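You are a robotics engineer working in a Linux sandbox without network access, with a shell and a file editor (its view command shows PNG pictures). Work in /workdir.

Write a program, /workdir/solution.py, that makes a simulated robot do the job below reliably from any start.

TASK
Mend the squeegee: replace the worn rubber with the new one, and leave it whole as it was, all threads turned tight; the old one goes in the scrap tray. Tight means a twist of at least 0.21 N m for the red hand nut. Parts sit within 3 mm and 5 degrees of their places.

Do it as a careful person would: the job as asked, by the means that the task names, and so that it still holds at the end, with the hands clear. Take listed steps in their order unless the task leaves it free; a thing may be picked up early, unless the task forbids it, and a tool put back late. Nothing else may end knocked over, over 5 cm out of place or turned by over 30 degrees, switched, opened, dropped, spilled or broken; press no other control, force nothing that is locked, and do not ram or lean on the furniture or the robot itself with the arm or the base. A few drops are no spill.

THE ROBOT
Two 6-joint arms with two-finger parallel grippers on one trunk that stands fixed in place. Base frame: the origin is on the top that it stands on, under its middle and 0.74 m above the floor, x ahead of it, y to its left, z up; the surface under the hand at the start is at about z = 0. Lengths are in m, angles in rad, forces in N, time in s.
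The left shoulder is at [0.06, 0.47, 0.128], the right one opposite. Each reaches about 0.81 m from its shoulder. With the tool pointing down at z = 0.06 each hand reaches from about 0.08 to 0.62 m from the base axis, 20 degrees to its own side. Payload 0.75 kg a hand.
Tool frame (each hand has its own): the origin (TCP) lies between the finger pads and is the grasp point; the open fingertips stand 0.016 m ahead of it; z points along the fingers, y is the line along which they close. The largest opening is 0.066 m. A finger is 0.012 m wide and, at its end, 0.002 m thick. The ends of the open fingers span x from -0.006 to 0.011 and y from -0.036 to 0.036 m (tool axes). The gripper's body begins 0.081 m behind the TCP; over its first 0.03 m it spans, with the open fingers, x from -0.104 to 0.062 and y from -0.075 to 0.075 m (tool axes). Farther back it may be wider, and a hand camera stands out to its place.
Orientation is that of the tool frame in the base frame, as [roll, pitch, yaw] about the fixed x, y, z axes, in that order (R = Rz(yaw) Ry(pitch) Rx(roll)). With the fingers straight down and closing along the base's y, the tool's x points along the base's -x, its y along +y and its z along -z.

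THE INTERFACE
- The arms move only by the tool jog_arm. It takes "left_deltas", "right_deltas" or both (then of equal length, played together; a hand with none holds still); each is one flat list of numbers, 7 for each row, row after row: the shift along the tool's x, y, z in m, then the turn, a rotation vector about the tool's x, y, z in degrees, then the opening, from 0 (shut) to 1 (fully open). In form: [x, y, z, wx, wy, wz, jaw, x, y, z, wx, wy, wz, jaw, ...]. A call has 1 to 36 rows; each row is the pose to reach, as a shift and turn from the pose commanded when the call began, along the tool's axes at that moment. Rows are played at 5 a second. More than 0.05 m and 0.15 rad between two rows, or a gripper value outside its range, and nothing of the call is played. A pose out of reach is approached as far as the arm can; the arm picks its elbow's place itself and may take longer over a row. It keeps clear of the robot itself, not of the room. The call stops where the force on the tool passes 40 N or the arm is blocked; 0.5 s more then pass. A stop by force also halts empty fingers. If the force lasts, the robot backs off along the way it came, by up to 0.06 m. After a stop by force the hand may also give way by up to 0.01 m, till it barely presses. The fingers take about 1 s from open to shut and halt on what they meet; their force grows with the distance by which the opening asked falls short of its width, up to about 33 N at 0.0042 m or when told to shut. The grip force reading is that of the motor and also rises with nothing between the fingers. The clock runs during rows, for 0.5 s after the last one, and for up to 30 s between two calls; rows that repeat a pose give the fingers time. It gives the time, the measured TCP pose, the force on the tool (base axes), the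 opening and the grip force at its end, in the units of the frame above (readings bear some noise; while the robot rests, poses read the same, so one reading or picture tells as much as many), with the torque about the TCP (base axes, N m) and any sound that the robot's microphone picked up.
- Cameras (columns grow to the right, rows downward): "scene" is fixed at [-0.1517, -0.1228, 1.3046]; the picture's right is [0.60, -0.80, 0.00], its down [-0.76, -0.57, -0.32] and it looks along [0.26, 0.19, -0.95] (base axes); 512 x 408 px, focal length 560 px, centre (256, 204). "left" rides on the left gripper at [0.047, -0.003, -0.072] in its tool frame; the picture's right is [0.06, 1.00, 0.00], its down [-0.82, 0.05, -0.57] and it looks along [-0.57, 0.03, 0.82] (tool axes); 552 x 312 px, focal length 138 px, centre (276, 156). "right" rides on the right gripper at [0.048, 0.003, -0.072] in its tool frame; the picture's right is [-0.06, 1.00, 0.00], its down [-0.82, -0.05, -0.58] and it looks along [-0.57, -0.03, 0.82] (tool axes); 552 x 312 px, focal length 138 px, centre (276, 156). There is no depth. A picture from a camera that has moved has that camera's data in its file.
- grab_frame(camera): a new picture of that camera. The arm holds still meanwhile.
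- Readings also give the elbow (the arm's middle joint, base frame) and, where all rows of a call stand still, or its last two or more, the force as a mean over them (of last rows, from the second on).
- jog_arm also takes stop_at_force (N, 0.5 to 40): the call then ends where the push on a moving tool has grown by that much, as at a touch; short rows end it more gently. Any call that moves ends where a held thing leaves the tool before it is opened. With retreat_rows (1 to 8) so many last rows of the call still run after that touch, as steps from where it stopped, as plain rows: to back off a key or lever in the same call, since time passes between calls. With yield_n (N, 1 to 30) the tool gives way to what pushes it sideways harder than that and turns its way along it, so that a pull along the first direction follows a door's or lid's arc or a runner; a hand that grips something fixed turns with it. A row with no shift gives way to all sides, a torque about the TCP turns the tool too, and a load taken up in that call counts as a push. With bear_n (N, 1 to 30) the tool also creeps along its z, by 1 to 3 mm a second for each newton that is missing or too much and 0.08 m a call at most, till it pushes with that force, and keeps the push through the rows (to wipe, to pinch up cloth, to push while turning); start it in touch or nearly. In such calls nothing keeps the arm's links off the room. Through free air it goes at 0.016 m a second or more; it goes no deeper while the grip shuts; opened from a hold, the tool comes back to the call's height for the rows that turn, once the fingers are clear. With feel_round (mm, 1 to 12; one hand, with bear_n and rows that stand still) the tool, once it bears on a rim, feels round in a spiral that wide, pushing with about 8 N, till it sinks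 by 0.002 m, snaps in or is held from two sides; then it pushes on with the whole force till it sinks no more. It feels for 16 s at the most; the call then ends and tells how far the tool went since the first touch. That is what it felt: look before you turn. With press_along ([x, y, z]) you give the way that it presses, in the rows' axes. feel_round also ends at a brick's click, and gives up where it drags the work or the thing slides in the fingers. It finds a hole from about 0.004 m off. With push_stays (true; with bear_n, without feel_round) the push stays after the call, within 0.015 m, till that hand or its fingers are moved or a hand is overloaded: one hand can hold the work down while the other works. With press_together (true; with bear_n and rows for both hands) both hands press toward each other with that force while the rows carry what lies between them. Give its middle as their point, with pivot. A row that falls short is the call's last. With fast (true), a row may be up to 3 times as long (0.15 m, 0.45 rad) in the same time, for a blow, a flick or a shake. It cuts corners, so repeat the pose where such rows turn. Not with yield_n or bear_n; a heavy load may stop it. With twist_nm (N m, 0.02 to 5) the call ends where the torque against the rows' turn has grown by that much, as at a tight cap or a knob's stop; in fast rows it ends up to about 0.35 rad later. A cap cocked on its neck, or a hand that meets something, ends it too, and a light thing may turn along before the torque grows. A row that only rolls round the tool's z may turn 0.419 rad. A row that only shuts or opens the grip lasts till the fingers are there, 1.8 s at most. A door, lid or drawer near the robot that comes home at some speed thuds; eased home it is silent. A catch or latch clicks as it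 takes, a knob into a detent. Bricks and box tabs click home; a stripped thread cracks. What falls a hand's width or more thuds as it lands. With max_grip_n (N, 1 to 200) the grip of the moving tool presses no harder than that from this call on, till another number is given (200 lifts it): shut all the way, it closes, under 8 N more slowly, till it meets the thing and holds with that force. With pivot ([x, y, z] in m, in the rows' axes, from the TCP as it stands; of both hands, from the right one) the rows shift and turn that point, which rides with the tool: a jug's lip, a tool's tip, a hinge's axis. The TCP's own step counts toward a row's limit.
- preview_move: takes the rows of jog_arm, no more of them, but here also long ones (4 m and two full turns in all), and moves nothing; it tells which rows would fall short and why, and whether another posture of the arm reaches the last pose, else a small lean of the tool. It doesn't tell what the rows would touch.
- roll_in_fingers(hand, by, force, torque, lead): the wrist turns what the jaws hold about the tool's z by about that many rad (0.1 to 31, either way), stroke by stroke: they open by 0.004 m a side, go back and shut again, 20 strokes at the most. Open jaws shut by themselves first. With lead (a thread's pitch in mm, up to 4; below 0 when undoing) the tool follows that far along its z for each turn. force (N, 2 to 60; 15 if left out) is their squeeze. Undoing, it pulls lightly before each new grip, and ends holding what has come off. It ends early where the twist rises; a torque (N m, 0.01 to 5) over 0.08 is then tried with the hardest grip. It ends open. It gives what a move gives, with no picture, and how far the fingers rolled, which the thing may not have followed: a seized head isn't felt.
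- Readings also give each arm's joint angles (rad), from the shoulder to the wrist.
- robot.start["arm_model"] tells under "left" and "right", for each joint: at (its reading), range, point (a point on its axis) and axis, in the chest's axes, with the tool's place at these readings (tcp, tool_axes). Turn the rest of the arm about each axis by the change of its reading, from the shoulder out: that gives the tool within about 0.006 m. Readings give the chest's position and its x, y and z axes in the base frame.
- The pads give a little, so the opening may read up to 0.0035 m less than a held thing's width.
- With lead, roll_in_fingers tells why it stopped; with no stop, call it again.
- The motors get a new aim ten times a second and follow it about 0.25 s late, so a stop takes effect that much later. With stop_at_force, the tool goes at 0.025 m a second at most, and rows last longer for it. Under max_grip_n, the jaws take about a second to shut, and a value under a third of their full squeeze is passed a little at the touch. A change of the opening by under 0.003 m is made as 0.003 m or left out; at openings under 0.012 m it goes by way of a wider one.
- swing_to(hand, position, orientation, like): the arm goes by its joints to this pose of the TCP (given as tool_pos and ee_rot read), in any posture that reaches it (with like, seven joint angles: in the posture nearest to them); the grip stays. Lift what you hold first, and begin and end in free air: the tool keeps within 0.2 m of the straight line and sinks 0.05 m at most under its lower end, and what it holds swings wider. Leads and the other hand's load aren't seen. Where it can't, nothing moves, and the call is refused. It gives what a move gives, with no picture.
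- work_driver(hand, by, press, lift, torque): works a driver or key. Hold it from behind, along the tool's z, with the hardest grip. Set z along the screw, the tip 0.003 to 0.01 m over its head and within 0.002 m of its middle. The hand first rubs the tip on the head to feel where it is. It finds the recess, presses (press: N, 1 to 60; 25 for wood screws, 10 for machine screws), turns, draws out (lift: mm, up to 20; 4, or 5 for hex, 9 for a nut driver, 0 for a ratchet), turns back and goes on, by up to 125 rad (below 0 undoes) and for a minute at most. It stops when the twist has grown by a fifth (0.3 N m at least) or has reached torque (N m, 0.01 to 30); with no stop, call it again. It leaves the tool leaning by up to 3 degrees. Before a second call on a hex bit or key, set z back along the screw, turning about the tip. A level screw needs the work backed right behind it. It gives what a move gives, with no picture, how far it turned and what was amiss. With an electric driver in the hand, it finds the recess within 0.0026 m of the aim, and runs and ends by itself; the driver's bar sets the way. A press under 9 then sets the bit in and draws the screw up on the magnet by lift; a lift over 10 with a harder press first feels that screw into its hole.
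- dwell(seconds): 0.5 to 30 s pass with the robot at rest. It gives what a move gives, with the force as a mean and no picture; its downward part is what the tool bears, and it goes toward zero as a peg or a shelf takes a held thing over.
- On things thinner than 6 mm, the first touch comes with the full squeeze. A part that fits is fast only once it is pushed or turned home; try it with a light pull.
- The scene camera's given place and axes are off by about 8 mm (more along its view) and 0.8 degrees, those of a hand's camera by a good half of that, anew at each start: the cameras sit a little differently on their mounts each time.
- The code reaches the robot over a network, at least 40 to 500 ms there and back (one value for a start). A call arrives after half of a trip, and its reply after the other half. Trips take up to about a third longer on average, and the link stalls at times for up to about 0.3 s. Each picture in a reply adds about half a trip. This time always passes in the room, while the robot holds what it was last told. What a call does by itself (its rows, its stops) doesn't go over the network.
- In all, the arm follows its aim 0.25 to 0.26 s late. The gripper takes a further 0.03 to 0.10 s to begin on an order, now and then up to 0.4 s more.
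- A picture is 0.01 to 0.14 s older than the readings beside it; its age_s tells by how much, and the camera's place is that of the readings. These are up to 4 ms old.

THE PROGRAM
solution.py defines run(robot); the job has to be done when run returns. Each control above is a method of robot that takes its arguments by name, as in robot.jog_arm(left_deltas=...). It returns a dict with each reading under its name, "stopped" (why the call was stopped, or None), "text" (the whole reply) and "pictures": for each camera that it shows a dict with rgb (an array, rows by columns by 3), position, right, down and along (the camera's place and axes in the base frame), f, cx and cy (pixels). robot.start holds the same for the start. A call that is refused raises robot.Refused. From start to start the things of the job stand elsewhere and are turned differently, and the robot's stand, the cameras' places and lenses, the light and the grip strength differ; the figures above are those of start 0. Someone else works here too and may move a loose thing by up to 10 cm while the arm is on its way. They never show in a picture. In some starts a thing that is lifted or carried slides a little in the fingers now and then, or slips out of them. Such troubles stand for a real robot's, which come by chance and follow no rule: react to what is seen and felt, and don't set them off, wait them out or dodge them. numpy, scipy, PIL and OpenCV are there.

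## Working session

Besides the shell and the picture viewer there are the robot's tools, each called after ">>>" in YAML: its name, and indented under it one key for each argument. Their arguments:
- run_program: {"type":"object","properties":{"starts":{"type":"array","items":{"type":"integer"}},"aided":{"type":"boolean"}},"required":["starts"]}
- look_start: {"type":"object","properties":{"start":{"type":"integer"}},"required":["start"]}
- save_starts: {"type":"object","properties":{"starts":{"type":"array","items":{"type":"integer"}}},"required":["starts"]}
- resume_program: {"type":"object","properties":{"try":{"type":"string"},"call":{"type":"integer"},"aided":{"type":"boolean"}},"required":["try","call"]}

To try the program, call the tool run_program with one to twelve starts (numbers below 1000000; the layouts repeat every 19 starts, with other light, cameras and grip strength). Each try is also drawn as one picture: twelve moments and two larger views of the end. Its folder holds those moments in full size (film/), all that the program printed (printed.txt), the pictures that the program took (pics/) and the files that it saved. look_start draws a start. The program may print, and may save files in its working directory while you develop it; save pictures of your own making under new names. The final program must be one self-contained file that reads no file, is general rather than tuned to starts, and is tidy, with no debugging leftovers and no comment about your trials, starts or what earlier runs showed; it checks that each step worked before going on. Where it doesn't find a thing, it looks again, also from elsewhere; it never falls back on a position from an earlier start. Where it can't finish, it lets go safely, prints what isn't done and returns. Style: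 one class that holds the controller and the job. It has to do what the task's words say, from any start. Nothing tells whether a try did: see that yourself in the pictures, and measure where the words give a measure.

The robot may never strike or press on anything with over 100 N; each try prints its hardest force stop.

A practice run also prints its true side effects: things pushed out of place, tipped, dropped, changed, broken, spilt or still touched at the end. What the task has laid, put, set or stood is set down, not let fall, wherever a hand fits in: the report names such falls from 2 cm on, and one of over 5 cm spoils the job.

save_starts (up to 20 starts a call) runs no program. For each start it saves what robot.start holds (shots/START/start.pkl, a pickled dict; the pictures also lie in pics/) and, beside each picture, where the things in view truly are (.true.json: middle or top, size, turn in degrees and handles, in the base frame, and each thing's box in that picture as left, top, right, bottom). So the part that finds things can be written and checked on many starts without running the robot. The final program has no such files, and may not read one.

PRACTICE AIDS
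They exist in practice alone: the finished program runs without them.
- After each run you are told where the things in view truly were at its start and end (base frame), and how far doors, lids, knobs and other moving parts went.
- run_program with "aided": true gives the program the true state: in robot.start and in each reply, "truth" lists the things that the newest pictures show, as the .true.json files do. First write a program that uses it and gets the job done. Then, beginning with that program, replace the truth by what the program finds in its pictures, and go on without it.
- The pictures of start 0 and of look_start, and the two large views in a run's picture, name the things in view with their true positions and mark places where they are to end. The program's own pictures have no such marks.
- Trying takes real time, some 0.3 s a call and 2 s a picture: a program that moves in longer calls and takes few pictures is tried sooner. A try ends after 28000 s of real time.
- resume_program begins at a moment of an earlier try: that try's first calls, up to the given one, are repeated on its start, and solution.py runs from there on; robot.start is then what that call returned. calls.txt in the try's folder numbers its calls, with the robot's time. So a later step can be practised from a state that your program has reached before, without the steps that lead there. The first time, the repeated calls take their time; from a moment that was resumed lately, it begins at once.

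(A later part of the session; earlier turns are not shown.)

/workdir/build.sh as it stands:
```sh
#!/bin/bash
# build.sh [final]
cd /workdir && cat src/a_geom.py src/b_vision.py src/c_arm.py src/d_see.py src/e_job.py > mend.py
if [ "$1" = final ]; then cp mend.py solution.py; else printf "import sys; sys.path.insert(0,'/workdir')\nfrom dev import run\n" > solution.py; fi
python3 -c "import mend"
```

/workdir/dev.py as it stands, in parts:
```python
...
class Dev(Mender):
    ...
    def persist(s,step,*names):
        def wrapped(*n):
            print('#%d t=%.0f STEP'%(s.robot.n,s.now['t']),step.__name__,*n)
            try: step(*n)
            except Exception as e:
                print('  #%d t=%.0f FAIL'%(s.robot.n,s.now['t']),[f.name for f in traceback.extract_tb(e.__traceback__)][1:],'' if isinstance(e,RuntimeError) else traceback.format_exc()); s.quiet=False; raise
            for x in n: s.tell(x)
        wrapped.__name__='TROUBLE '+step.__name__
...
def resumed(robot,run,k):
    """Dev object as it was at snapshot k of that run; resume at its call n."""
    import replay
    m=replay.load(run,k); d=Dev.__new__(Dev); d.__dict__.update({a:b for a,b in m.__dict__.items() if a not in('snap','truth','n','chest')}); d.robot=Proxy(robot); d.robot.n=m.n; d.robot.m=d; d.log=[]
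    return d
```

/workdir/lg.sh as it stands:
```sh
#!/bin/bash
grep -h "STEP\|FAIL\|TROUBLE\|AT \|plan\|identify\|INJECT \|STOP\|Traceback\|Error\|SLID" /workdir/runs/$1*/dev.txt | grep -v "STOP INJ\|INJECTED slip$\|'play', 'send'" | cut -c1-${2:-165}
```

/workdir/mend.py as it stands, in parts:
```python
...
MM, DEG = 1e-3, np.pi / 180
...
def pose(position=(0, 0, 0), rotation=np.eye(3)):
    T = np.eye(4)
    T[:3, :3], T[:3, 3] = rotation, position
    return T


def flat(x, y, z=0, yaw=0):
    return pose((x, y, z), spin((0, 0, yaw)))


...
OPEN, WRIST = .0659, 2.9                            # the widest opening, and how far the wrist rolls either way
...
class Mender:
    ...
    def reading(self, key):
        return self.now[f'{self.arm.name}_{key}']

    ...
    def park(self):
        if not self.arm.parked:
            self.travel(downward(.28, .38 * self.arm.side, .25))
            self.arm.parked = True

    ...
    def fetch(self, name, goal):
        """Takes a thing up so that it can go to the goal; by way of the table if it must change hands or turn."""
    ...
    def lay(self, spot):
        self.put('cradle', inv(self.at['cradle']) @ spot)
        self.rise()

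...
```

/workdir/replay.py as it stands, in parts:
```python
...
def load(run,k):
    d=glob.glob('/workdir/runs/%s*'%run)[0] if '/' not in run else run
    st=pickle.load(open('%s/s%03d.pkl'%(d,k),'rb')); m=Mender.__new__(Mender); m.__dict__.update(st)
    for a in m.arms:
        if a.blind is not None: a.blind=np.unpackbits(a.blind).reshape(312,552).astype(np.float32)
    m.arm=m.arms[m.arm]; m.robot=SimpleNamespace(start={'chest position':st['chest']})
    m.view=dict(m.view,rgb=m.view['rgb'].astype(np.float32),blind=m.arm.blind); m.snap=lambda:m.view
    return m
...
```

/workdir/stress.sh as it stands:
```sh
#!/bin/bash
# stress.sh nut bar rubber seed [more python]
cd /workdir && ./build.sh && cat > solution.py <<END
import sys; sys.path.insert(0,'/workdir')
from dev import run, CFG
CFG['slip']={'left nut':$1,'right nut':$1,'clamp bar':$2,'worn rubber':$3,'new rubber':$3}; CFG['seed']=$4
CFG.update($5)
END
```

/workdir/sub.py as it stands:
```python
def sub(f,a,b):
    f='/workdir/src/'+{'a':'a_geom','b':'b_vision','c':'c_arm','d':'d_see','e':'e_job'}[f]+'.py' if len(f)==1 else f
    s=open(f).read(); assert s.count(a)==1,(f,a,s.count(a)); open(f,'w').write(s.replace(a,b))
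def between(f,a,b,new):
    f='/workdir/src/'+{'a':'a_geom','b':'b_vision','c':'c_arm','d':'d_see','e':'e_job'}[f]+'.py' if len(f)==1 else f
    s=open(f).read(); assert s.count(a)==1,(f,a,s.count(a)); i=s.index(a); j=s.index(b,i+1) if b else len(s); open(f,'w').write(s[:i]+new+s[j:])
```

```bash
cd /workdir && sed -n '/^#327 /,/^#489/p' runs/060_start2013/dev.txt | cut -c1-190 | sed -n 5,48p; echo ======; sed -n '/^#246 /,/^#278/p' runs/060_start2021/dev.txt | cut -c1-200; grep "^#25[5-9] \|^#26[01] \|^#27[3-7] " runs/060_start2021/trace.txt | cut -c1-290
```

```text
  #335 v078.1 r still_there [-0.2 -0.5  0.1] [-0.1  0.  -0. ] crade 0.92/0.87 hande 0.91/0.89 clamr 0.53/0.00 right 0.83/0.81 trayy 0.40/0.36 wornr 0.45/0.12 new r 0.89/0.70
  #341 v079.1 r still_there [-0.2 -0.3 -0.3] [-0.  0.  0.] crade 0.89/0.83 hande 0.86/0.84 clamr 0.25/0.00 right 0.87/0.83 trayy 0.57/0.53 wornr 0.13/0.00 new r 0.93/0.85
  #346 sink left -0.1 [-0.2  0.4 -0.1] [ 0.  -0.  -0.3] [-1.5, 2.5, 5.8]
  #347 v080.1 r pick [ 0.1 -0.5 -0.3] [ 0.1  0.  -0. ] crade 0.87/0.80 hande 0.73/0.50 right 0.88/0.86 trayy 0.70/0.69 new r 0.94/0.82
  #349 v081.1 r still_there [-0.3  0.  -0.3] [ 0. -0. -0.] crade 0.87/0.76 hande 0.79/0.74 right 0.76/0.67 trayy 0.50/0.00 new r 0.92/0.82
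  #354 v082.1 r check_grasp [-0.2  0.5  0.5] [0.2 0.2 0. ] crade 0.88/0.50 hande 0.92/0.17 clamr 0.91/0.40 trayy 0.06/0.03 wornr 0.23/0.06 new r 0.04/0.01
  #354 v082.2 r check_grasp [-0.1  0.5  0.4] [0.2 0.2 0. ] crade 0.92/0.67 hande 0.93/0.20 clamr 0.91/0.40 trayy 0.09/0.04 wornr 0.50/0.00 new r 0.93/0.84
  #354 SLID new rubber [-1.7  0.1  0.2] [  0.1 -19.7   0. ]
  #360 v083.1 r check_grasp [0.2 0.3 0.2] [0.1 0.1 0. ] crade 0.93/0.78 hande 0.85/0.00 clamr 0.91/0.50 trayy 0.38/0.05 wornr 0.29/0.12 new r 0.91/0.77
  #360 v083.2 r check_grasp [0.2 0.3 0.2] [0.1 0.1 0. ] crade 0.91/0.67 hande 0.86/0.00 clamr 0.91/0.50 trayy 0.39/0.05 wornr 0.29/0.12 new r 0.90/0.82
  #360 SLID new rubber [-1.4 -0.1  3.3] [0.  0.1 0.1]
  #372 sink left 3.9 [0.3 0.  3.9] [-0.   0.1  0.1] [-1.1, -2.4, 5.5]
  #374 v084.1 r check_grasp [ 0.1 -0.3 -0. ] [0.  0.1 0. ] crade 0.82/0.11 hande 0.78/0.00 clamr 0.92/0.78 trayy 0.53/0.22 wornr 0.08/0.00 new r 0.87/0.67
  #374 v084.2 r check_grasp [ 0.1 -0.3 -0. ] [0.  0.1 0. ] crade 0.82/0.11 hande 0.78/0.00 clamr 0.92/0.78 trayy 0.53/0.22 wornr 0.08/0.00 new r 0.87/0.67
  #374 v084.3 r check_grasp [ 0.1 -0.3 -0. ] [0.  0.1 0. ] crade 0.82/0.11 hande 0.78/0.00 clamr 0.92/0.78 trayy 0.53/0.22 wornr 0.08/0.00 new r 0.87/0.67
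  #374 v084.4 r check_grasp [ 0.1 -0.3 -0. ] [0.  0.1 0. ] crade 0.82/0.11 hande 0.78/0.00 clamr 0.92/0.78 trayy 0.53/0.22 wornr 0.08/0.00 new r 0.86/0.65
  #381 v085.1 r check_grasp [ 0.1 -0.1  0.2] [0.1 0.  0. ] crade 0.83/0.22 hande 0.84/0.00 clamr 0.92/0.40 trayy 0.44/0.14 wornr 0.31/0.25 new r 0.88/0.72
  #381 v085.2 r check_grasp [ 0.1 -0.   0.2] [0.1 0.  0. ] crade 0.83/0.22 hande 0.84/0.00 clamr 0.94/0.60 trayy 0.42/0.10 wornr 0.31/0.29 new r 0.89/0.72
  #381 v085.3 r check_grasp [ 0.1 -0.1  0.2] [0.1 0.  0. ] crade 0.83/0.22 hande 0.84/0.00 clamr 0.92/0.40 trayy 0.39/0.05 wornr 0.29/0.25 new r 0.89/0.72
  #393 sink left 4.2 [0.3 1.3 4.2] [ 0.5 -0.4 -0.2] [1.1, 3.3, -0.6]
  #395 v086.1 r check_grasp [0.1 0.1 0. ] [0. 0. 0.] crade 0.87/0.38 hande 0.77/0.18 clamr 0.93/0.74 trayy 0.38/0.16 wornr 0.50/0.46 new r 0.93/0.93
  #395 v086.2 r check_grasp [0.1 0.2 0. ] [0. 0. 0.] crade 0.87/0.38 hande 0.77/0.09 clamr 0.93/0.74 trayy 0.38/0.16 wornr 0.53/0.50 new r 0.93/0.93
  #397 v087.1 r check_grasp [-0.1 -0.   0. ] [0.1 0.  0. ] crade 0.81/0.11 hande 0.85/0.12 clamr 0.91/0.40 trayy 0.40/0.12 wornr 0.51/0.50 new r 0.86/0.60
  #397 v087.2 r check_grasp [-0.1 -0.   0. ] [0.1 0.  0. ] crade 0.81/0.11 hande 0.85/0.12 clamr 0.91/0.40 trayy 0.40/0.12 wornr 0.54/0.54 new r 0.86/0.60
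  #397 v087.3 r check_grasp [-0.1 -0.   0. ] [0.1 0.  0. ] crade 0.81/0.11 hande 0.85/0.12 clamr 0.91/0.40 trayy 0.40/0.12 wornr 0.51/0.50 new r 0.86/0.57
  #397 v087.4 r check_grasp [-0.1 -0.   0. ] [0.1 0.  0. ] crade 0.81/0.11 hande 0.85/0.12 clamr 0.91/0.40 trayy 0.40/0.17 wornr 0.54/0.54 new r 0.86/0.60
  #397 v087.5 r check_grasp [-0.1 -0.   0. ] [0.1 0.  0. ] crade 0.81/0.11 hande 0.85/0.12 clamr 0.91/0.40 trayy 0.43/0.17 wornr 0.51/0.50 new r 0.87/0.65
  #404 sink left 3.8 [0.1 0.3 3.8] [ 0.  -0.2 -0.1] [3.7, 9.4, 7.8]
  #406 v088.1 r check_grasp [ 0.   0.1 -0.1] [0.1 0.  0. ] crade 0.91/0.67 hande 0.79/0.09 clamr 0.93/0.72 trayy 0.30/0.08 wornr 0.54/0.53 new r 0.91/0.81
  #406 v088.2 r check_grasp [ 0.   0.1 -0.1] [0.1 0.  0. ] crade 0.91/0.67 hande 0.80/0.09 clamr 0.92/0.67 trayy 0.30/0.08 wornr 0.50/0.50 new r 0.91/0.81
  #414 v089.1 r check_grasp [ 0.1 -0.   0.1] [0. 0. 0.] crade 0.92/0.78 hande 0.86/0.12 clamr 0.91/0.40 trayy 0.38/0.21 wornr 0.51/0.45 new r 0.92/0.90
  #414 v089.2 r check_grasp [ 0.1 -0.   0.1] [0.  0.  0.1] crade 0.92/0.78 hande 0.86/0.12 clamr 0.91/0.40 trayy 0.38/0.21 wornr 0.51/0.45 new r 0.92/0.88
  #425 sink left 5.7 [-0.3 -1.   5.7] [ 0.2 -0.2  0. ] [-3.9, -10.2, -1.3]
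  #427 v090.1 r check_grasp [-0.2  0.1  0. ] [0.1 0.1 0. ] crade 0.91/0.67 hande 0.80/0.17 clamr 0.92/0.60 trayy 0.37/0.12 wornr 0.59/0.58 new r 0.59/0.31
  #427 v090.2 r check_grasp [-0.2  0.1  0. ] [0.1 0.1 0. ] crade 0.91/0.67 hande 0.79/0.15 clamr 0.92/0.60 trayy 0.34/0.12 wornr 0.56/0.50 new r 0.89/0.62
  #427 v090.3 r check_grasp [-0.2  0.1  0. ] [0.1 0.1 0. ] crade 0.91/0.67 hande 0.80/0.15 clamr 0.92/0.60 trayy 0.35/0.12 wornr 0.56/0.50 new r 0.89/0.62
  #427 v090.4 r check_grasp [-0.2  0.1  0. ] [0.1 0.1 0. ] crade 0.91/0.67 hande 0.79/0.15 clamr 0.92/0.60 trayy 0.34/0.12 wornr 0.56/0.50 new r 0.89/0.62
  #427 SLID new rubber [-1.5  0.   4.2] [ 0.2  0.3 -0. ]
  #428 v091.1 r check_grasp [0.1 0.1 0. ] [0.1 0.  0. ] crade 0.91/0.67 hande 0.79/0.14 clamr 0.91/0.57 trayy 0.36/0.16 wornr 0.66/0.66 new r 0.91/0.74
  #428 v091.2 r check_grasp [0.1 0.1 0. ] [0.1 0.  0. ] crade 0.91/0.67 hande 0.79/0.14 clamr 0.91/0.57 trayy 0.36/0.16 wornr 0.66/0.66 new r 0.91/0.74
  #428 v091.3 r check_grasp [0.1 0.1 0. ] [0.1 0.  0. ] crade 0.91/0.67 hande 0.79/0.14 clamr 0.91/0.57 trayy 0.35/0.16 wornr 0.66/0.66 new r 0.91/0.74
  #437 sink left 4.0 [0.3 0.3 4. ] [ 0.2 -0.1 -0. ] [-6.9, -19.5, -0.7]
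  #439 v092.1 r check_grasp [-0.1 -0.1  0.1] [0. 0. 0.] crade 0.79/0.00 hande 0.81/0.11 clamr 0.93/0.64 trayy 0.30/0.08 wornr 0.57/0.50 new r 0.92/0.78
  #439 v092.2 r check_grasp [-0.1 -0.1  0.1] [0. 0. 0.] crade 0.79/0.00 hande 0.80/0.00 clamr 0.93/0.64 trayy 0.31/0.08 wornr 0.57/0.50 new r 0.92/0.78
======
#246 t=525 STEP scrap worn rubber
  #250 v061 l identify tray merit 0.96 (0.96/0.96) fits 2 1s [199.3 175.9  15. ] yaw 174 tilt 0 | true [198. 174.  15.] yaw -5 tilt 0
  AT tray [199.3 175.9  15. ] yaw 174 tilt 0 | true [198. 174.  15.] yaw -5 tilt 0
  plan worn rubber to [187.3 177.1   4. ] tilt 0 left tip [-12.    0.    3.3] yaw 89 lean 12 1.5s
  #254 v062.1 l still_there [ 0.4 -1.1 -0.3] [ 0.1 -0.1 -0. ] crade 0.95/0.93 hande 0.85/0.84 wornr 0.93/0.88 clamr 0.92/0.61 new r 0.95/0.73 trayy 0.43/0.27
  #259 v063.1 l still_there [ 0.3 -0.7  0. ] [-0.1 -0.1 -0.1] crade 0.95/0.94 hande 0.83/0.71 wornr 0.90/0.82 clamr 0.91/0.80 new r 0.93/0.50 trayy 0.46/0.11
  #261 sink left 19.7 [ 1.9 -0.6 19.7] [-0.6 -0.2  0.3] [-2.8, 4.6, 2.4]
  #261 t=559 FAIL ['scrap', 'fetch', 'pick'] 
TROUBLE scrap worn rubber: the fingers met something beside the worn rubber
#262 t=561 STEP scrap worn rubber
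  #267 v064 l identify tray merit 0.97 (0.98/0.96) fits 2 1s [199.5 175.4  15. ] yaw 174 tilt 0 | true [198. 174.  15.] yaw -5 tilt 0
  AT tray [199.5 175.4  15. ] yaw 174 tilt 0 | true [198. 174.  15.] yaw -5 tilt 0
  plan worn rubber to [187.5 176.6   4. ] tilt 0 left tip [-12.   -0.    3.3] yaw -91 lean -12 1.7s
  #270 v065.1 l still_there [ 0.2 -0.7 -0.3] [-0.   0.4  0. ] crade 0.94/0.90 hande 0.95/0.83 wornr 0.95/0.70 clamr 0.92/0.84 leftt 0.83/0.78 right 0.76/0.75 new r 0.94/0.64
  #275 v066.1 l still_there [ 0.5 -0.3  0.3] [-0.   0.1  0.1] crade 0.93/0.82 hande 0.92/0.72 wornr 0.96/0.89 clamr 0.83/0.72 leftt 0.78/0.78 right 0.78/0.71 new r 0.95/0.76
  #277 sink left 21.6 [ 0.2 -0.9 21.6] [-0.5 -0.2 -0.1] [-4.7, 13.0, -0.5]
  #277 t=592 FAIL ['scrap', 'fetch', 'pick'] 
TROUBLE scrap worn rubber: the fingers met something beside the worn rubber
#278 t=594 STEP scrap worn rubber
#255 t=550.1 l jaws<pick<fetch rows 3 [0. 0. 0.] [0. 0. 0.] jaw 0.97 -> [270.3 -95.8  84.5] [-178.7  -11.   -91.4] F[-5.7, 14.8, -2.3] M[-0.05, -0.11, -0.07] w65.9 q[1.197, 0.862, 0.0, 0.698, 0.054, 1.393, 2.74] lead[ 3.2  9.5 -7.7  2.2  3.6  4.8] 
#256 t=551.7 l step<settle<pick rows 3 [-9.3 -1.1 19.9] [ 0.2  1.  -0.1] jaw 0.97 -> [267.3 -93.3  50.7] [-179.3  -10.9  -91.2] F[8.2, -21.6, -0.3] M[0.18, 0.02, 0.06] w65.9 q[1.197, 0.859, 0.0, 0.819, 0.065, 1.283, 2.735] lead[ 2.6  7.4 -3.9  2.3  1.9  4.1] 
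#257 t=553.1 l step<settle<pick rows 2 [-0.5 -1.8 -4.2] [0.5 0.3 0. ] jaw 0.97 -> [268.3 -91.5  54.8] [-178.7  -11.3  -91.3] F[7.5, -21.1, -0.4] M[0.11, 0.11, 0.07] w65.9 q[1.197, 0.84, 0.0, 0.845, 0.056, 1.267, 2.735] lead[-5.6 -9.   6.   2.5 -1.5 -5. ] 
#258 t=554.5 l step<settle<pick rows 2 [ 3.6 -0.6 -4.5] [-0.1  0.7 -0.2] jaw 0.97 -> [268.2 -91.9  57.9] [-178.7  -11.4  -91.3] F[0.3, -2.3, -4.0] M[0.03, -0.03, 0.0] w65.9 q[1.197, 0.836, 0.0, 0.84, 0.058, 1.272, 2.735] lead[-6.4 -9.   6.  -1.8 -1.5 -4. ] 
#260 t=557.6 l step<sink<pick rows 2 [-7.   1.7 17.3] [-0.7 -1.4 -0.3] jaw 0.97 -> [267.3 -92.8  55.3] [-179.   -11.9  -91.1] F[1.5, -7.5, 3.0] M[0.18, 0.0, -0.03] w65.9 q[1.197, 0.834, 0.0, 0.852, 0.066, 1.255, 2.737] lead[-7.6 -7.2 -5.5  4.1  0.9 -3.7] 
#261 t=559.0 l step<sink<pick rows 2 [-0.7 -1.5  3.3] [ 0.2 -0.3  0.1] jaw 0.97 -> [270.2 -92.4  54.1] [-178.7  -12.   -90.9] F[-2.8, 4.6, 2.4] M[-0.13, 0.06, 0.12] w65.9 q[1.194, 0.834, 0.0, 0.855, 0.063, 1.25, 2.735] lead[-8.2 15.9 -0.6 -0.7  6.5 -3.4] 
#273 t=586.1 l step<settle<pick rows 2 [ 1.3  4.5 -4.4] [-0.2 -0.4 -1.1] jaw 0.97 -> [268.7 -99.9  56.4] [178.3  11.4  88.8] F[7.4, -22.3, 0.3] M[0.18, 0.0, -0.09] w65.9 q[1.204, 0.88, 0.0, 0.763, 0.049, 1.306, -0.394] lead[  3.5 -11.6   7.7  -1.8  -2.1  -5. ] 
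#274 t=587.6 l step<settle<pick rows 2 [-3.5  1.2 -5.6] [-0.2 -0.6 -0.1] jaw 0.97 -> [ 268.5 -100.    59. ] [178.4  11.3  89.3] F[0.3, 0.9, -5.0] M[-0.12, 0.0, -0.1] w65.9 q[1.204, 0.88, 0.0, 0.754, 0.047, 1.314, -0.382] lead[ -3.8 -11.6   7.7  -0.5  -2.1   6.8] 
#276 t=590.6 l step<sink<pick rows 2 [ 4.4 -1.2  8.5] [0.3 0.4 0.8] jaw 0.97 -> [ 268.4 -100.5   58.3] [178.2  11.9  88.8] F[6.3, -17.1, 0.5] M[0.06, -0.04, 0.13] w65.9 q[1.204, 0.871, 0.0, 0.775, 0.051, 1.293, -0.393] lead[ -4.9 -13.4  -6.4   1.1   0.9   4.2] 
#277 t=592.1 l step<sink<pick rows 2 [ 2.4  0.1 11.5] [ 0.3  0.9 -0.1] jaw 0.97 -> [ 268.7 -100.5   57.3] [178.2  11.9  88.8] F[-4.7, 13.0, -0.5] M[-0.01, 0.07, 0.03] w65.9 q[1.204, 0.871, 0.0, 0.778, 0.051, 1.29, -0.394] lead[-5.5 -5.3  4.   1.4  2.9 -3.6] 
```

```bash
cd /workdir && grep -h -B1 "FAIL.*'pick'\] $" runs/04[2-9]*/dev.txt runs/05*/dev.txt runs/06*/dev.txt | grep "sink left" | cut -c1-120; ./build.sh && cat > solution.py <<'END'
import sys; sys.path.insert(0,'/workdir')
import dev
from dev import *
def run(robot):
    def go():
        d=dev.resumed(robot,'060_start2021',89); d.failed=[]; d.now=robot.start if 'right_tool_pos' in robot.start else d.now
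        d.arm.lead=np.zeros(6); d.arm.jaw=d.reading('width')/OPEN
        d.lost['clamp bar']=d.at.pop('clamp bar')
        d.persist(d.put_on,'clamp bar')
    dev.run(robot,go)
END
sed -n '404,409p' runs/057_start2021/calls.txt
```

```text
  #353 sink left 22.1 [-1.6  0.9 22.1] [ 0.1 -0.2 -0.2] [-5.1, 21.7, 9.6]
  #266 sink left 23.4 [-0.9 -1.4 23.4] [-0.8  0.2  0. ] [-2.3, 3.8, 1.5]
  #416 sink left 17.8 [ 1.7 -1.5 17.8] [-0.6 -0.2  0.5] [2.1, -1.7, 3.9]
  #665 sink left 11.3 [-1.2  0.1 11.3] [0.4 0.5 0.1] [-4.0, -6.9, 15.7]
  #691 sink left 10.1 [ 1.5 -0.2 10.1] [ 0.4  0.  -0.2] [-9.6, -24.7, 24.6]
  #562 sink left 8.8 [0.7 0.3 8.8] [ 0.7 -0.1 -0.2] [-5.4, -14.2, 25.3]
  #585 sink left 9.4 [-0.4  0.7  9.4] [0.6 0.1 0.2] [-3.7, -6.2, 17.8]
  #664 sink left 32.7 [ 0.6  0.4 32.7] [ 0.  -0.1  0.3] [0.5, 0.0, 3.4]
  #688 sink left 29.6 [ 0.5  0.7 29.6] [0.1 0.1 0.1] [-0.2, 1.0, 2.5]
  #736 sink left 67.2 [ 7.7 -0.8 67.2] [  6.6  13.4 -13. ] [1.5, 5.5, 0.0]
  #757 sink left 65.8 [ 6.7  0.3 65.8] [  7.3  14.5 -13.4] [1.4, 6.1, 0.5]
  #808 sink left 35.5 [ 4.5 -4.9 35.5] [ 0.1  2.2 -1.1] [1.7, -6.9, 3.2]
  #830 sink left 40.0 [ 5.1 -1.2 40. ] [ 0.6  0.9 -0.7] [0.9, -5.4, 2.3]
  #287 sink left 18.3 [ 0.6  0.1 18.3] [-0.3 -0.2  0. ] [-2.1, 2.9, 2.5]
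  #497 sink left 32.0 [-1.6 -0.4 32. ] [-0.2  0.7 -0.3] [0.6, -2.1, 2.7]
  #516 sink left 33.0 [-1.4 -1.3 33. ] [-0.3  0.8 -0.4] [1.2, -0.7, 2.9]
  #561 sink left 24.0 [-0.1  0.1 24. ] [ 0.2 -0.5 -0.1] [0.9, 0.4, 3.1]
  #349 sink left 6.4 [ 0.9 -0.6  6.4] [-0.2 -0.3 -0. ] [-0.7, 1.6, 14.9]
  #370 sink left 7.7 [ 2.3 -0.6  7.7] [-0.2 -0.5 -0. ] [-1.0, -0.4, 15.6]
  #553 sink left 11.9 [-0.  -2.9 11.9] [-0.4  0.1 -0.6] [2.1, -4.8, 6.2]
  #576 sink left 15.0 [ 0.1 -1.1 15. ] [-0.2 -0.  -0.2] [-1.6, -6.3, 4.7]
  #261 sink left 19.7 [ 1.9 -0.6 19.7] [-0.6 -0.2  0.3] [-2.8, 4.6, 2.4]
  #277 sink left 21.6 [ 0.2 -0.9 21.6] [-0.5 -0.2 -0.1] [-4.7, 13.0, -0.5]
404 958.5 s grab_frame
405 971.2 s jog_arm
406 972.5 s jog_arm
407 976.8 s jog_arm
408 977.3 s grab_frame
409 985.7 s jog_arm
```

>>> resume_program:
  try: "057_start2021"
  call: 406
  aided: true

```text
start 2021: the program crashed; ended at 973 s after 0 calls; force stops 0; side effects: none; picture: runs/061_start2021/film.png
truly, at the start (base frame, m): new rubber middle [0.174, -0.112, 0.005], turned -84.0 degrees; clamp bar middle [0.28, -0.1, 0.035], turned -90.0 degrees; red hand nut middle [0.28, -0.045, 0.049], turned -90.0 degrees; red hand nut middle [0.28, -0.155, 0.049], turned -90.0 degrees; worn rubber middle [0.268, -0.1, 0.025], turned -90.0 degrees; scrap tray top [0.198, 0.174, 0.004], turned -95.0 degrees; leaflet middle [0.511, -0.057, 0.133], turned -100.0 degrees; squeegee handle middle [0.31, -0.1, 0.032], turned -90.0 degrees; scrap tray middle [0.198, 0.174, 0.015], turned -95.0 degrees
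truly, at the end (base frame, m): new rubber middle [0.269, -0.099, 0.025], turned -90.0 degrees; clamp bar middle [-0.001, -0.166, 0.006], turned -86.0 degrees; red hand nut middle [0.284, -0.318, 0.008], turned -109.0 degrees; red hand nut middle [0.187, -0.299, 0.008], turned -114.0 degrees; worn rubber middle [0.197, 0.173, 0.009], turned 84.0 degrees; scrap tray top [0.196, 0.174, 0.004], turned -96.0 degrees; scrap tray middle [0.196, 0.174, 0.015], turned -96.0 degrees; squeegee handle middle [0.31, -0.099, 0.032], turned -90.0 degrees; leaflet middle [0.511, -0.057, 0.133], turned -100.0 degrees
injected {} twists [] slips 0
Traceback (most recent call last):
  File "solution.py", line 10, in run
    dev.run(robot,go)
    ~~~~~~~^^^^^^^^^^
  File "/workdir/dev.py", line 113, in run
    try: go() if go else Dev(robot).mend()
         ~~^^
  File "solution.py", line 8, in go
    d.lost['clamp bar']=d.at.pop('clamp bar')
                        ~~~~~~~~^^^^^^^^^^^^^
KeyError: 'clamp bar'
```

```bash
cd /workdir && python3 - <<'E'
from sub import sub
sub('c', "            if owed > .006 or (owed", "            if owed > max(.006, 2.2 * stride) or (owed")
E
cp solution.py tmp/probe_edge.py; ./build.sh; sed -i "/d.lost\['clamp bar'\]=/d" tmp/probe_edge.py; cp tmp/probe_edge.py solution.py; cat solution.py
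```

```text
import sys; sys.path.insert(0,'/workdir')
import dev
from dev import *
def run(robot):
    def go():
        d=dev.resumed(robot,'060_start2021',89); d.failed=[]; d.now=robot.start if 'right_tool_pos' in robot.start else d.now
        d.arm.lead=np.zeros(6); d.arm.jaw=d.reading('width')/OPEN
        d.persist(d.put_on,'clamp bar')
    dev.run(robot,go)
```

>>> resume_program:
  try: "057_start2021"
  call: 406
  aided: true

```text
start 2021: the program ran to its end; ended at 1175 s after 67 calls; force stops 0; side effects: none; picture: runs/062_start2021/film.png
truly, at the start (base frame, m): new rubber middle [0.174, -0.112, 0.005], turned -84.0 degrees; clamp bar middle [0.28, -0.1, 0.035], turned -90.0 degrees; red hand nut middle [0.28, -0.045, 0.049], turned -90.0 degrees; red hand nut middle [0.28, -0.155, 0.049], turned -90.0 degrees; worn rubber middle [0.268, -0.1, 0.025], turned -90.0 degrees; scrap tray top [0.198, 0.174, 0.004], turned -95.0 degrees; leaflet middle [0.511, -0.057, 0.133], turned -100.0 degrees; squeegee handle middle [0.31, -0.1, 0.032], turned -90.0 degrees; scrap tray middle [0.198, 0.174, 0.015], turned -95.0 degrees
truly, at the end (base frame, m): new rubber middle [0.269, -0.099, 0.025], turned -90.0 degrees; clamp bar middle [0.281, -0.098, 0.035], turned -90.0 degrees; red hand nut middle [0.284, -0.318, 0.008], turned -109.0 degrees; red hand nut middle [0.187, -0.299, 0.008], turned -114.0 degrees; worn rubber middle [0.197, 0.173, 0.009], turned 84.0 degrees; scrap tray top [0.196, 0.174, 0.004], turned -96.0 degrees; squeegee handle middle [0.31, -0.099, 0.032], turned -90.0 degrees; leaflet middle [0.511, -0.057, 0.133], turned -100.0 degrees; scrap tray middle [0.196, 0.174, 0.015], turned -96.0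 degrees
injected {} twists [] slips 0
```

```bash
cd /workdir && ./lg.sh 062 175
```

```text
#386 t=972 STEP put_on clamp bar
  #389 v090 r identify clamp bar merit 0.92 (0.95/0.89) fits 12 8s [  -2.3 -165.2    6. ] yaw 3 tilt 0 | true [  -1. -166.    6.] yaw 4 tilt 0
  #392 v091 r identify clamp bar merit 0.54 (0.80/0.29) fits 15 6s [137.2 156.   19. ] yaw -7 tilt 90
  #395 v092 l identify clamp bar merit 0.34 (0.60/0.20) fits 10 8s [202.8 104.9  34.2] yaw -10 tilt 5 | true [  -1. -166.    6.] yaw 4 tilt 0
  #399 v093 r identify clamp bar merit 0.95 (0.97/0.94) fits 3 2s [  -3.2 -164.3    6. ] yaw 3 tilt 0 | true [  -1. -166.    6.] yaw 4 tilt 0
  #401 v094 r identify clamp bar merit 0.42 (0.76/0.20) fits 12 5s [150.5 156.2  20.3] yaw -5 tilt 32 | true [  -1. -166.    6.] yaw 4 tilt 0
  #405 v095 l identify clamp bar merit 0.36 (0.39/0.33) fits 11 8s [133.3 476.9  15. ] yaw -0 tilt 90 | true [  -1. -166.    6.] yaw 4 tilt 0
  #408 v096 l identify clamp bar merit 0.45 (0.51/0.51) fits 11 7s [252.6 208.5  33.7] yaw -6 tilt 54 | true [  -1. -166.    6.] yaw 4 tilt 0
  #411 v097 r identify clamp bar merit 0.93 (0.95/0.91) fits 9 3s [  -2.9 -163.3    6. ] yaw 3 tilt 0 | true [  -1. -166.    6.] yaw 4 tilt 0
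  #413 v098 r identify clamp bar merit 0.93 (0.93/0.93) fits 2 1s [  -3.8 -163.9    6. ] yaw 3 tilt 0 | true [  -1. -166.    6.] yaw 4 tilt 0
  AT clamp bar [  -3.8 -163.9    6. ] yaw 3 tilt 0 | true [  -1. -166.    6.] yaw 4 tilt 0
  #415 v099 r identify clamp bar merit 0.75 (0.83/0.67) fits 13 8s [  -3.7 -164.     6. ] yaw 3 tilt 0 | true [  -1. -166.    6.] yaw 4 tilt 0
  AT clamp bar [  -3.7 -164.     6. ] yaw 3 tilt 0 | true [  -1. -166.    6.] yaw 4 tilt 0
  plan clamp bar to [ 280.1 -100.6   29. ] tilt 0 right tip [-0. -0.  2.] yaw 93 lean 0 0.1s
  AT clamp bar [280.7 -99.5  35.1] yaw -1 tilt 0 | true [281. -98.  35.] yaw 0 tilt 0
```

```bash
cd /workdir && python3 - <<'E'
from sub import sub
sub('d', "(.13, .19), (.14, .02))", "(.09, .165), (.14, .02))")
sub('d', '''"""Brings the camera over a point, or as near to it as is easy; if asked, with its wide way along a thing."""''',
 '''"""Brings the camera as near over a point as mast and leaflet allow; if asked, its wide way along a thing."""''')
E
./build.sh; cp tmp/probe_edge.py solution.py; ./lg.sh 050_start528 150 | sed -n 1,12p
```

```text
#0 t=0 STEP survey
#31 t=52 STEP make_room
  #33 v009 r identify new rubber merit 0.05 (0.12/0.11) fits 7 9s [267.1   4.5  45.3] yaw -1 tilt 15 | true [ 394. -336.    5.] yaw 68 tilt 0
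  #36 v010 l identify new rubber merit 0.87 (0.91/0.82) fits 8 5s [ 387.4 -332.9    4.5] yaw 68 tilt 0 | true [ 394. -336.    5.] yaw 68 tilt 0
  #39 v011 r identify new rubber merit 0.97 (0.97/0.96) fits 3 3s [ 388.8 -334.6    4.5] yaw 68 tilt 0 | true [ 394. -336.    5.] yaw 68 tilt 0
  AT new rubber [ 388.8 -334.6    4.5] yaw 68 tilt 0 | true [ 394. -336.    5.] yaw 68 tilt 0
  #41 v012 r identify tray merit 0.70 (0.73/0.68) fits 6 11s [258.5 282.   15. ] yaw 16 tilt 0 | true [257. 283.  15.] yaw 18 tilt 0
  #44 v013 l identify tray merit 0.97 (0.98/0.97) fits 2 4s [257.6 287.3  15. ] yaw 17 tilt 0 | true [257. 283.  15.] yaw 18 tilt 0
  AT tray [257.6 287.3  15. ] yaw 17 tilt 0 | true [257. 283.  15.] yaw 18 tilt 0
#44 t=90 STEP take_off left nut
INJECT left nut #111 at [251.8  84.7  91.6] width 0.0
TROUBLE take off left nut: the left nut slipped out of the fingers
```

>>> resume_program:
  try: "057_start2021"
  call: 406
  aided: true

```text
start 2021: the program ran to its end; ended at 1071 s after 47 calls; force stops 0; side effects: none; picture: runs/063_start2021/film.png
truly, at the start (base frame, m): new rubber middle [0.174, -0.112, 0.005], turned -84.0 degrees; clamp bar middle [0.28, -0.1, 0.035], turned -90.0 degrees; red hand nut middle [0.28, -0.045, 0.049], turned -90.0 degrees; red hand nut middle [0.28, -0.155, 0.049], turned -90.0 degrees; worn rubber middle [0.268, -0.1, 0.025], turned -90.0 degrees; scrap tray top [0.198, 0.174, 0.004], turned -95.0 degrees; leaflet middle [0.511, -0.057, 0.133], turned -100.0 degrees; squeegee handle middle [0.31, -0.1, 0.032], turned -90.0 degrees; scrap tray middle [0.198, 0.174, 0.015], turned -95.0 degrees
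truly, at the end (base frame, m): new rubber middle [0.269, -0.099, 0.025], turned -90.0 degrees; clamp bar middle [0.281, -0.098, 0.035], turned -90.0 degrees; red hand nut middle [0.284, -0.318, 0.008], turned -109.0 degrees; red hand nut middle [0.187, -0.299, 0.008], turned -114.0 degrees; worn rubber middle [0.197, 0.173, 0.009], turned 84.0 degrees; scrap tray top [0.196, 0.174, 0.004], turned -96.0 degrees; squeegee handle middle [0.31, -0.099, 0.032], turned -90.0 degrees; leaflet middle [0.511, -0.057, 0.133], turned -100.0 degrees; scrap tray middle [0.196, 0.174, 0.015], turned -96.0 degrees
injected {} twists [] slips 0
```

```bash
cd /workdir && ./lg.sh 063 175
```

```text
#386 t=972 STEP put_on clamp bar
  #389 v090 r identify clamp bar merit 0.92 (0.96/0.89) fits 13 8s [  -2.6 -165.6    6. ] yaw 3 tilt 0 | true [  -1. -166.    6.] yaw 4 tilt 0
  #392 v091 r identify clamp bar merit 0.96 (0.97/0.95) fits 2 1s [  -3.2 -164.5    6. ] yaw 3 tilt 0 | true [  -1. -166.    6.] yaw 4 tilt 0
  AT clamp bar [  -3.2 -164.5    6. ] yaw 3 tilt 0 | true [  -1. -166.    6.] yaw 4 tilt 0
  #394 v092 r identify clamp bar merit 0.96 (0.97/0.94) fits 2 1s [  -2.8 -164.1    6. ] yaw 3 tilt 0 | true [  -1. -166.    6.] yaw 4 tilt 0
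  AT clamp bar [  -2.8 -164.1    6. ] yaw 3 tilt 0 | true [  -1. -166.    6.] yaw 4 tilt 0
  plan clamp bar to [ 280.  -100.6   29. ] tilt 0 right tip [-0. -0.  2.] yaw 93 lean -0 0.1s
  AT clamp bar [280.7 -99.2  34.9] yaw -1 tilt 0 | true [281. -98.  35.] yaw 0 tilt 0
```

```bash
cd /workdir && cat > solution.py <<'END'
import sys; sys.path.insert(0,'/workdir')
import dev
from dev import *
def run(robot):
    def go():
        d=dev.resumed(robot,'050_start528',13); d.failed=[]; d.pushed=(0,0); N='new rubber'
        if N not in d.at: d.at[N]=d.lost.pop(N)
        def move(label):
            x,y,yaw,fx,fy=map(float,label.split())
            goal=flat(x,y,0,yaw*DEG)@pose((.012,0,0)); d.fetch(N,goal); d.lay(goal)
            d.at[N]=flat(fx,fy,0,yaw*DEG); d.park()
        for label in ('.48 -.37 68 .39 -.33','.34 -.57 39 .33 -.48','.0 -.26 -55 .08 -.25','.25 -.3 0 .25 -.3'):
            d.persist(move,label)
    dev.run(robot,go)
END
sed -i 's/            for x in n: s.tell(x)/            for x in n: s.tell(x)/' dev.py; python3 -c "
import replay; print('call', replay.load('050_start528',13).n)"
```

```text
call 44
```

>>> resume_program:
  try: "050_start528"
  call: 44
  aided: true

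```text
start 528: the program ran to its end; ended at 333 s after 157 calls; force stops 0; side effects: none; picture: runs/064_start528/film.png
truly, at the start (base frame, m): new rubber middle [0.394, -0.336, 0.005], turned -22.0 degrees; clamp bar middle [0.28, 0.0, 0.035], turned -90.0 degrees; red hand nut middle [0.28, 0.055, 0.049], turned -90.0 degrees; red hand nut middle [0.28, -0.055, 0.049], turned -90.0 degrees; worn rubber middle [0.268, 0.0, 0.025], turned -90.0 degrees; scrap tray top [0.257, 0.283, 0.004], turned -72.0 degrees; squeegee handle middle [0.31, 0.0, 0.032], turned -90.0 degrees; leaflet middle [0.538, 0.103, 0.133], turned -70.0 degrees; scrap tray middle [0.257, 0.283, 0.015], turned -72.0 degrees
truly, at the end (base frame, m): new rubber middle [0.255, -0.303, 0.005], turned -89.0 degrees; clamp bar middle [0.28, 0.0, 0.035], turned -90.0 degrees; red hand nut middle [0.28, 0.055, 0.049], turned -90.0 degrees; red hand nut middle [0.28, -0.055, 0.049], turned -90.0 degrees; worn rubber middle [0.268, 0.0, 0.025], turned -90.0 degrees; scrap tray top [0.257, 0.283, 0.004], turned -72.0 degrees; scrap tray middle [0.257, 0.283, 0.015], turned -72.0 degrees; leaflet middle [0.538, 0.103, 0.133], turned -70.0 degrees; squeegee handle middle [0.31, 0.0, 0.032], turned -90.0 degrees
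injected {} twists [] slips 0
```

```bash
cd /workdir && ./lg.sh 064 165 | head -70
```

```text
#44 t=90 STEP move .48 -.37 68 .39 -.33
  #47 v014 r identify new rubber merit 0.96 (0.97/0.95) fits 3 1s [ 388.4 -334.3    4.5] yaw 68 tilt 0 | true [ 394. -336.    5.] yaw 68 tilt 0
  AT new rubber [ 388.4 -334.3    4.5] yaw 68 tilt 0 | true [ 394. -336.    5.] yaw 68 tilt 0
  plan new rubber to [ 484.5 -358.9    0. ] tilt 0 right tip [-12.   75.    3.3] yaw 158 lean 12 4.8s
#84 t=150 STEP move .34 -.57 39 .33 -.48
  #87 v021 r identify new rubber merit 0.92 (0.94/0.89) fits 4 2s [ 481.6 -366.9    4.5] yaw 68 tilt 0 | true [ 487. -369.    5.] yaw 69 tilt 0
  #89 v022 r identify new rubber merit 0.92 (0.95/0.89) fits 3 0s [ 481.7 -366.7    4.5] yaw 68 tilt 0 | true [ 487. -369.    5.] yaw 69 tilt 0
  AT new rubber [ 481.7 -366.7    4.5] yaw 68 tilt 0 | true [ 487. -369.    5.] yaw 69 tilt 0
  plan new rubber to [ 349.3 -562.4    0. ] tilt 0 right tip [-12.   75.    3.3] yaw 158 lean 12 2.5s
#121 t=210 STEP move .0 -.26 -55 .08 -.25
  #124 v029 r identify new rubber merit 0.97 (0.98/0.96) fits 4 2s [ 342.4 -567.4    4.5] yaw 40 tilt 0 | true [ 350. -572.    5.] yaw 40 tilt 0
  #126 v030 r identify new rubber merit 0.96 (0.97/0.95) fits 3 1s [ 343.2 -567.     4.5] yaw 40 tilt 0 | true [ 350. -572.    5.] yaw 40 tilt 0
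  AT new rubber [ 343.2 -567.     4.5] yaw 40 tilt 0 | true [ 350. -572.    5.] yaw 40 tilt 0
  plan new rubber to [   6.9 -269.8    0. ] tilt 0 right tip [-12.  -0.   2.] yaw 130 lean 0 0.1s
#160 t=273 STEP move .25 -.3 0 .25 -.3
  #164 v037 r identify new rubber merit 0.96 (0.97/0.96) fits 6 2s [  -1.8 -261.     4.5] yaw -55 tilt 0 | true [   2. -267.    5.] yaw -54 tilt 0
  #166 v038 r identify new rubber merit 0.94 (0.95/0.93) fits 3 1s [  -1.7 -261.1    4.5] yaw -55 tilt 0 | true [   2. -267.    5.] yaw -54 tilt 0
  AT new rubber [  -1.7 -261.1    4.5] yaw -55 tilt 0 | true [   2. -267.    5.] yaw -54 tilt 0
  plan new rubber to [ 262. -300.    0.] tilt 0 right tip [-12.   0.   2.] yaw 35 lean -0 0.1s
```

```bash
cd /workdir && ./stress.sh 0 0 0 0 "blue=265" && cat solution.py
```

```text
import sys; sys.path.insert(0,'/workdir')
from dev import run, CFG
CFG['slip']={'left nut':0,'right nut':0,'clamp bar':0,'worn rubber':0,'new rubber':0}; CFG['seed']=0
CFG.update(blue=265)
```

>>> run_program:
  starts: [3000,3002,3004,3007,3009,3011]
  aided: true

```text
start 3000: the program ran to its end; ended at 1149 s after 690 calls; force stops 0; side effects: none; picture: runs/065_start3000/film.png
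truly, at the start (base frame, m): new rubber middle [0.36, -0.32, 0.005], turned -8.0 degrees; clamp bar middle [0.23, -0.05, 0.035], turned -90.0 degrees; red hand nut middle [0.23, 0.005, 0.049], turned -90.0 degrees; red hand nut middle [0.23, -0.105, 0.049], turned -90.0 degrees; worn rubber middle [0.218, -0.05, 0.025], turned -90.0 degrees; scrap tray top [0.266, 0.261, 0.004], turned -84.0 degrees; leaflet middle [0.528, 0.029, 0.133], turned -88.0 degrees; squeegee handle middle [0.26, -0.05, 0.032], turned -90.0 degrees; scrap tray middle [0.266, 0.261, 0.015], turned -84.0 degrees
truly, at the end (base frame, m): new rubber middle [0.218, -0.048, 0.024], turned -91.0 degrees; clamp bar middle [0.23, -0.048, 0.035], turned -91.0 degrees; red hand nut middle [0.231, 0.006, 0.049], turned -47.0 degrees; red hand nut middle [0.23, -0.104, 0.049], turned 137.0 degrees; worn rubber middle [0.267, 0.26, 0.009], turned -84.0 degrees; scrap tray top [0.266, 0.261, 0.004], turned -84.0 degrees; scrap tray middle [0.266, 0.261, 0.015], turned -84.0 degrees; squeegee handle middle [0.26, -0.049, 0.032], turned -91.0 degrees
The squeegee is mended.
injected {} twists ['0.46', '0.45'] slips 0

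start 3002: the program ran to its end; ended at 1260 s after 652 calls; force stops 0; side effects: none; picture: runs/065_start3002/film.png
truly, at the start (base frame, m): new rubber middle [0.221, -0.138, 0.005], turned -168.0 degrees; clamp bar middle [0.23, 0.1, 0.035], turned -90.0 degrees; red hand nut middle [0.23, 0.155, 0.049], turned -90.0 degrees; red hand nut middle [0.23, 0.045, 0.049], turned -90.0 degrees; worn rubber middle [0.218, 0.1, 0.025], turned -90.0 degrees; scrap tray top [0.238, 0.424, 0.004], turned -93.0 degrees; yellow ink tub middle [0.65, -0.49, 0.04], turned -110.0 degrees; blue ink tub middle [0.68, -0.36, 0.04], turned -78.0 degrees; scrap tray middle [0.238, 0.424, 0.015], turned -93.0 degrees; squeegee handle middle [0.26, 0.1, 0.032], turned -90.0 degrees
truly, at the end (base frame, m): new rubber middle [0.22, 0.101, 0.024], turned -90.0 degrees; clamp bar middle [0.232, 0.1, 0.035], turned -90.0 degrees; red hand nut middle [0.231, 0.156, 0.049], turned -15.0 degrees; red hand nut middle [0.231, 0.046, 0.049], turned -72.0 degrees; worn rubber middle [0.234, 0.423, 0.009], turned -93.0 degrees; scrap tray top [0.233, 0.424, 0.004], turned -93.0 degrees; scrap tray middle [0.233, 0.424, 0.015], turned -93.0 degrees; squeegee handle middle [0.261, 0.101, 0.032], turned -90.0 degrees; yellow ink tub middle [0.65, -0.49, 0.04], turned -110.0 degrees; blue ink tub middle [0.68, -0.36, 0.04], turned -78.0 degrees
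The squeegee is mended.
injected {} twists ['0.50', '0.43'] slips 0

start 3004: the program ran to its end; ended at 979 s after 611 calls; force stops 0; side effects: none; picture: runs/065_start3004/film.png
truly, at the start (base frame, m): new rubber middle [0.106, -0.129, 0.005], turned -21.0 degrees; clamp bar middle [0.28, 0.1, 0.035], turned -90.0 degrees; red hand nut middle [0.28, 0.155, 0.049], turned -90.0 degrees; red hand nut middle [0.28, 0.045, 0.049], turned -90.0 degrees; worn rubber middle [0.268, 0.1, 0.025], turned -90.0 degrees; scrap tray top [0.299, 0.376, 0.004], turned -89.0 degrees; squeegee handle middle [0.31, 0.1, 0.032], turned -90.0 degrees; scrap tray middle [0.299, 0.376, 0.015], turned -89.0 degrees; leaflet middle [0.596, 0.042, 0.133], turned -98.0 degrees
truly, at the end (base frame, m): new rubber middle [0.269, 0.1, 0.024], turned -90.0 degrees; clamp bar middle [0.281, 0.099, 0.035], turned -90.0 degrees; red hand nut middle [0.281, 0.154, 0.049], turned -45.0 degrees; red hand nut middle [0.281, 0.044, 0.049], turned -1.0 degrees; worn rubber middle [0.298, 0.375, 0.009], turned -89.0 degrees; scrap tray top [0.298, 0.376, 0.004], turned -88.0 degrees; scrap tray middle [0.298, 0.376, 0.015], turned -88.0 degrees; squeegee handle middle [0.311, 0.099, 0.032], turned -90.0 degrees
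The squeegee is mended.
injected {} twists ['0.52', '0.42'] slips 0

start 3007: the program ran to its end; ended at 1035 s after 651 calls; force stops 0; side effects: none; picture: runs/065_start3007/film.png
truly, at the start (base frame, m): new rubber middle [0.16, -0.177, 0.005], turned -82.0 degrees; clamp bar middle [0.28, -0.1, 0.035], turned -90.0 degrees; red hand nut middle [0.28, -0.045, 0.049], turned -90.0 degrees; red hand nut middle [0.28, -0.155, 0.049], turned -90.0 degrees; worn rubber middle [0.268, -0.1, 0.025], turned -90.0 degrees; scrap tray top [0.168, 0.184, 0.004], turned -70.0 degrees; squeegee handle middle [0.31, -0.1, 0.032], turned -90.0 degrees; scrap tray middle [0.168, 0.184, 0.015], turned -70.0 degrees; leaflet middle [0.6, -0.079, 0.133], turned -78.0 degrees
truly, at the end (base frame, m): new rubber middle [0.269, -0.098, 0.024], turned -91.0 degrees; clamp bar middle [0.281, -0.099, 0.035], turned -90.0 degrees; red hand nut middle [0.281, -0.044, 0.049], turned 84.0 degrees; red hand nut middle [0.279, -0.154, 0.049], turned 105.0 degrees; worn rubber middle [0.167, 0.184, 0.009], turned 109.0 degrees; scrap tray top [0.168, 0.185, 0.004], turned -70.0 degrees; scrap tray middle [0.168, 0.185, 0.015], turned -70.0 degrees; squeegee handle middle [0.31, -0.099, 0.032], turned -91.0 degrees
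The squeegee is mended.
injected {} twists ['0.43', '0.39'] slips 0

start 3009: the program ran to its end; ended at 1089 s after 630 calls; force stops 0; side effects: none; picture: runs/065_start3009/film.png
truly, at the start (base frame, m): new rubber middle [0.174, -0.112, 0.005], turned -84.0 degrees; clamp bar middle [0.28, -0.1, 0.035], turned -90.0 degrees; red hand nut middle [0.28, -0.045, 0.049], turned -90.0 degrees; red hand nut middle [0.28, -0.155, 0.049], turned -90.0 degrees; worn rubber middle [0.268, -0.1, 0.025], turned -90.0 degrees; scrap tray top [0.198, 0.174, 0.004], turned -95.0 degrees; leaflet middle [0.511, -0.057, 0.133], turned -100.0 degrees; squeegee handle middle [0.31, -0.1, 0.032], turned -90.0 degrees; scrap tray middle [0.198, 0.174, 0.015], turned -95.0 degrees
truly, at the end (base frame, m): new rubber middle [0.269, -0.1, 0.024], turned -90.0 degrees; clamp bar middle [0.28, -0.101, 0.035], turned -91.0 degrees; red hand nut middle [0.281, -0.045, 0.049], turned 128.0 degrees; red hand nut middle [0.279, -0.155, 0.049], turned -139.0 degrees; worn rubber middle [0.198, 0.176, 0.009], turned 85.0 degrees; scrap tray top [0.198, 0.174, 0.004], turned -95.0 degrees; scrap tray middle [0.198, 0.174, 0.015], turned -95.0 degrees; squeegee handle middle [0.31, -0.1, 0.032], turned -91.0 degrees; leaflet middle [0.511, -0.057, 0.133], turned -100.0 degrees
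The squeegee is mended.
injected {} twists ['0.38', '0.45'] slips 0

start 3011: the program ran to its end; ended at 1238 s after 656 calls; force stops 0; side effects: none; picture: runs/065_start3011/film.png
truly, at the start (base frame, m): new rubber middle [0.361, -0.394, 0.005], turned -21.0 degrees; clamp bar middle [0.28, -0.1, 0.035], turned -90.0 degrees; red hand nut middle [0.28, -0.045, 0.049], turned -90.0 degrees; red hand nut middle [0.28, -0.155, 0.049], turned -90.0 degrees; worn rubber middle [0.268, -0.1, 0.025], turned -90.0 degrees; scrap tray top [0.173, 0.181, 0.004], turned -87.0 degrees; squeegee handle middle [0.31, -0.1, 0.032], turned -90.0 degrees; leaflet middle [0.539, -0.075, 0.133], turned -77.0 degrees; scrap tray middle [0.173, 0.181, 0.015], turned -87.0 degrees
truly, at the end (base frame, m): new rubber middle [0.269, -0.099, 0.024], turned -90.0 degrees; clamp bar middle [0.28, -0.1, 0.035], turned -91.0 degrees; red hand nut middle [0.281, -0.045, 0.049], turned 95.0 degrees; red hand nut middle [0.28, -0.155, 0.049], turned -135.0 degrees; worn rubber middle [0.174, 0.179, 0.009], turned 93.0 degrees; scrap tray top [0.173, 0.181, 0.004], turned -87.0 degrees; scrap tray middle [0.173, 0.181, 0.015], turned -87.0 degrees; squeegee handle middle [0.31, -0.1, 0.032], turned -91.0 degrees; leaflet middle [0.539, -0.075, 0.133], turned -77.0 degrees
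The squeegee is mended.
injected {} twists ['0.41', '0.40'] slips 0
```

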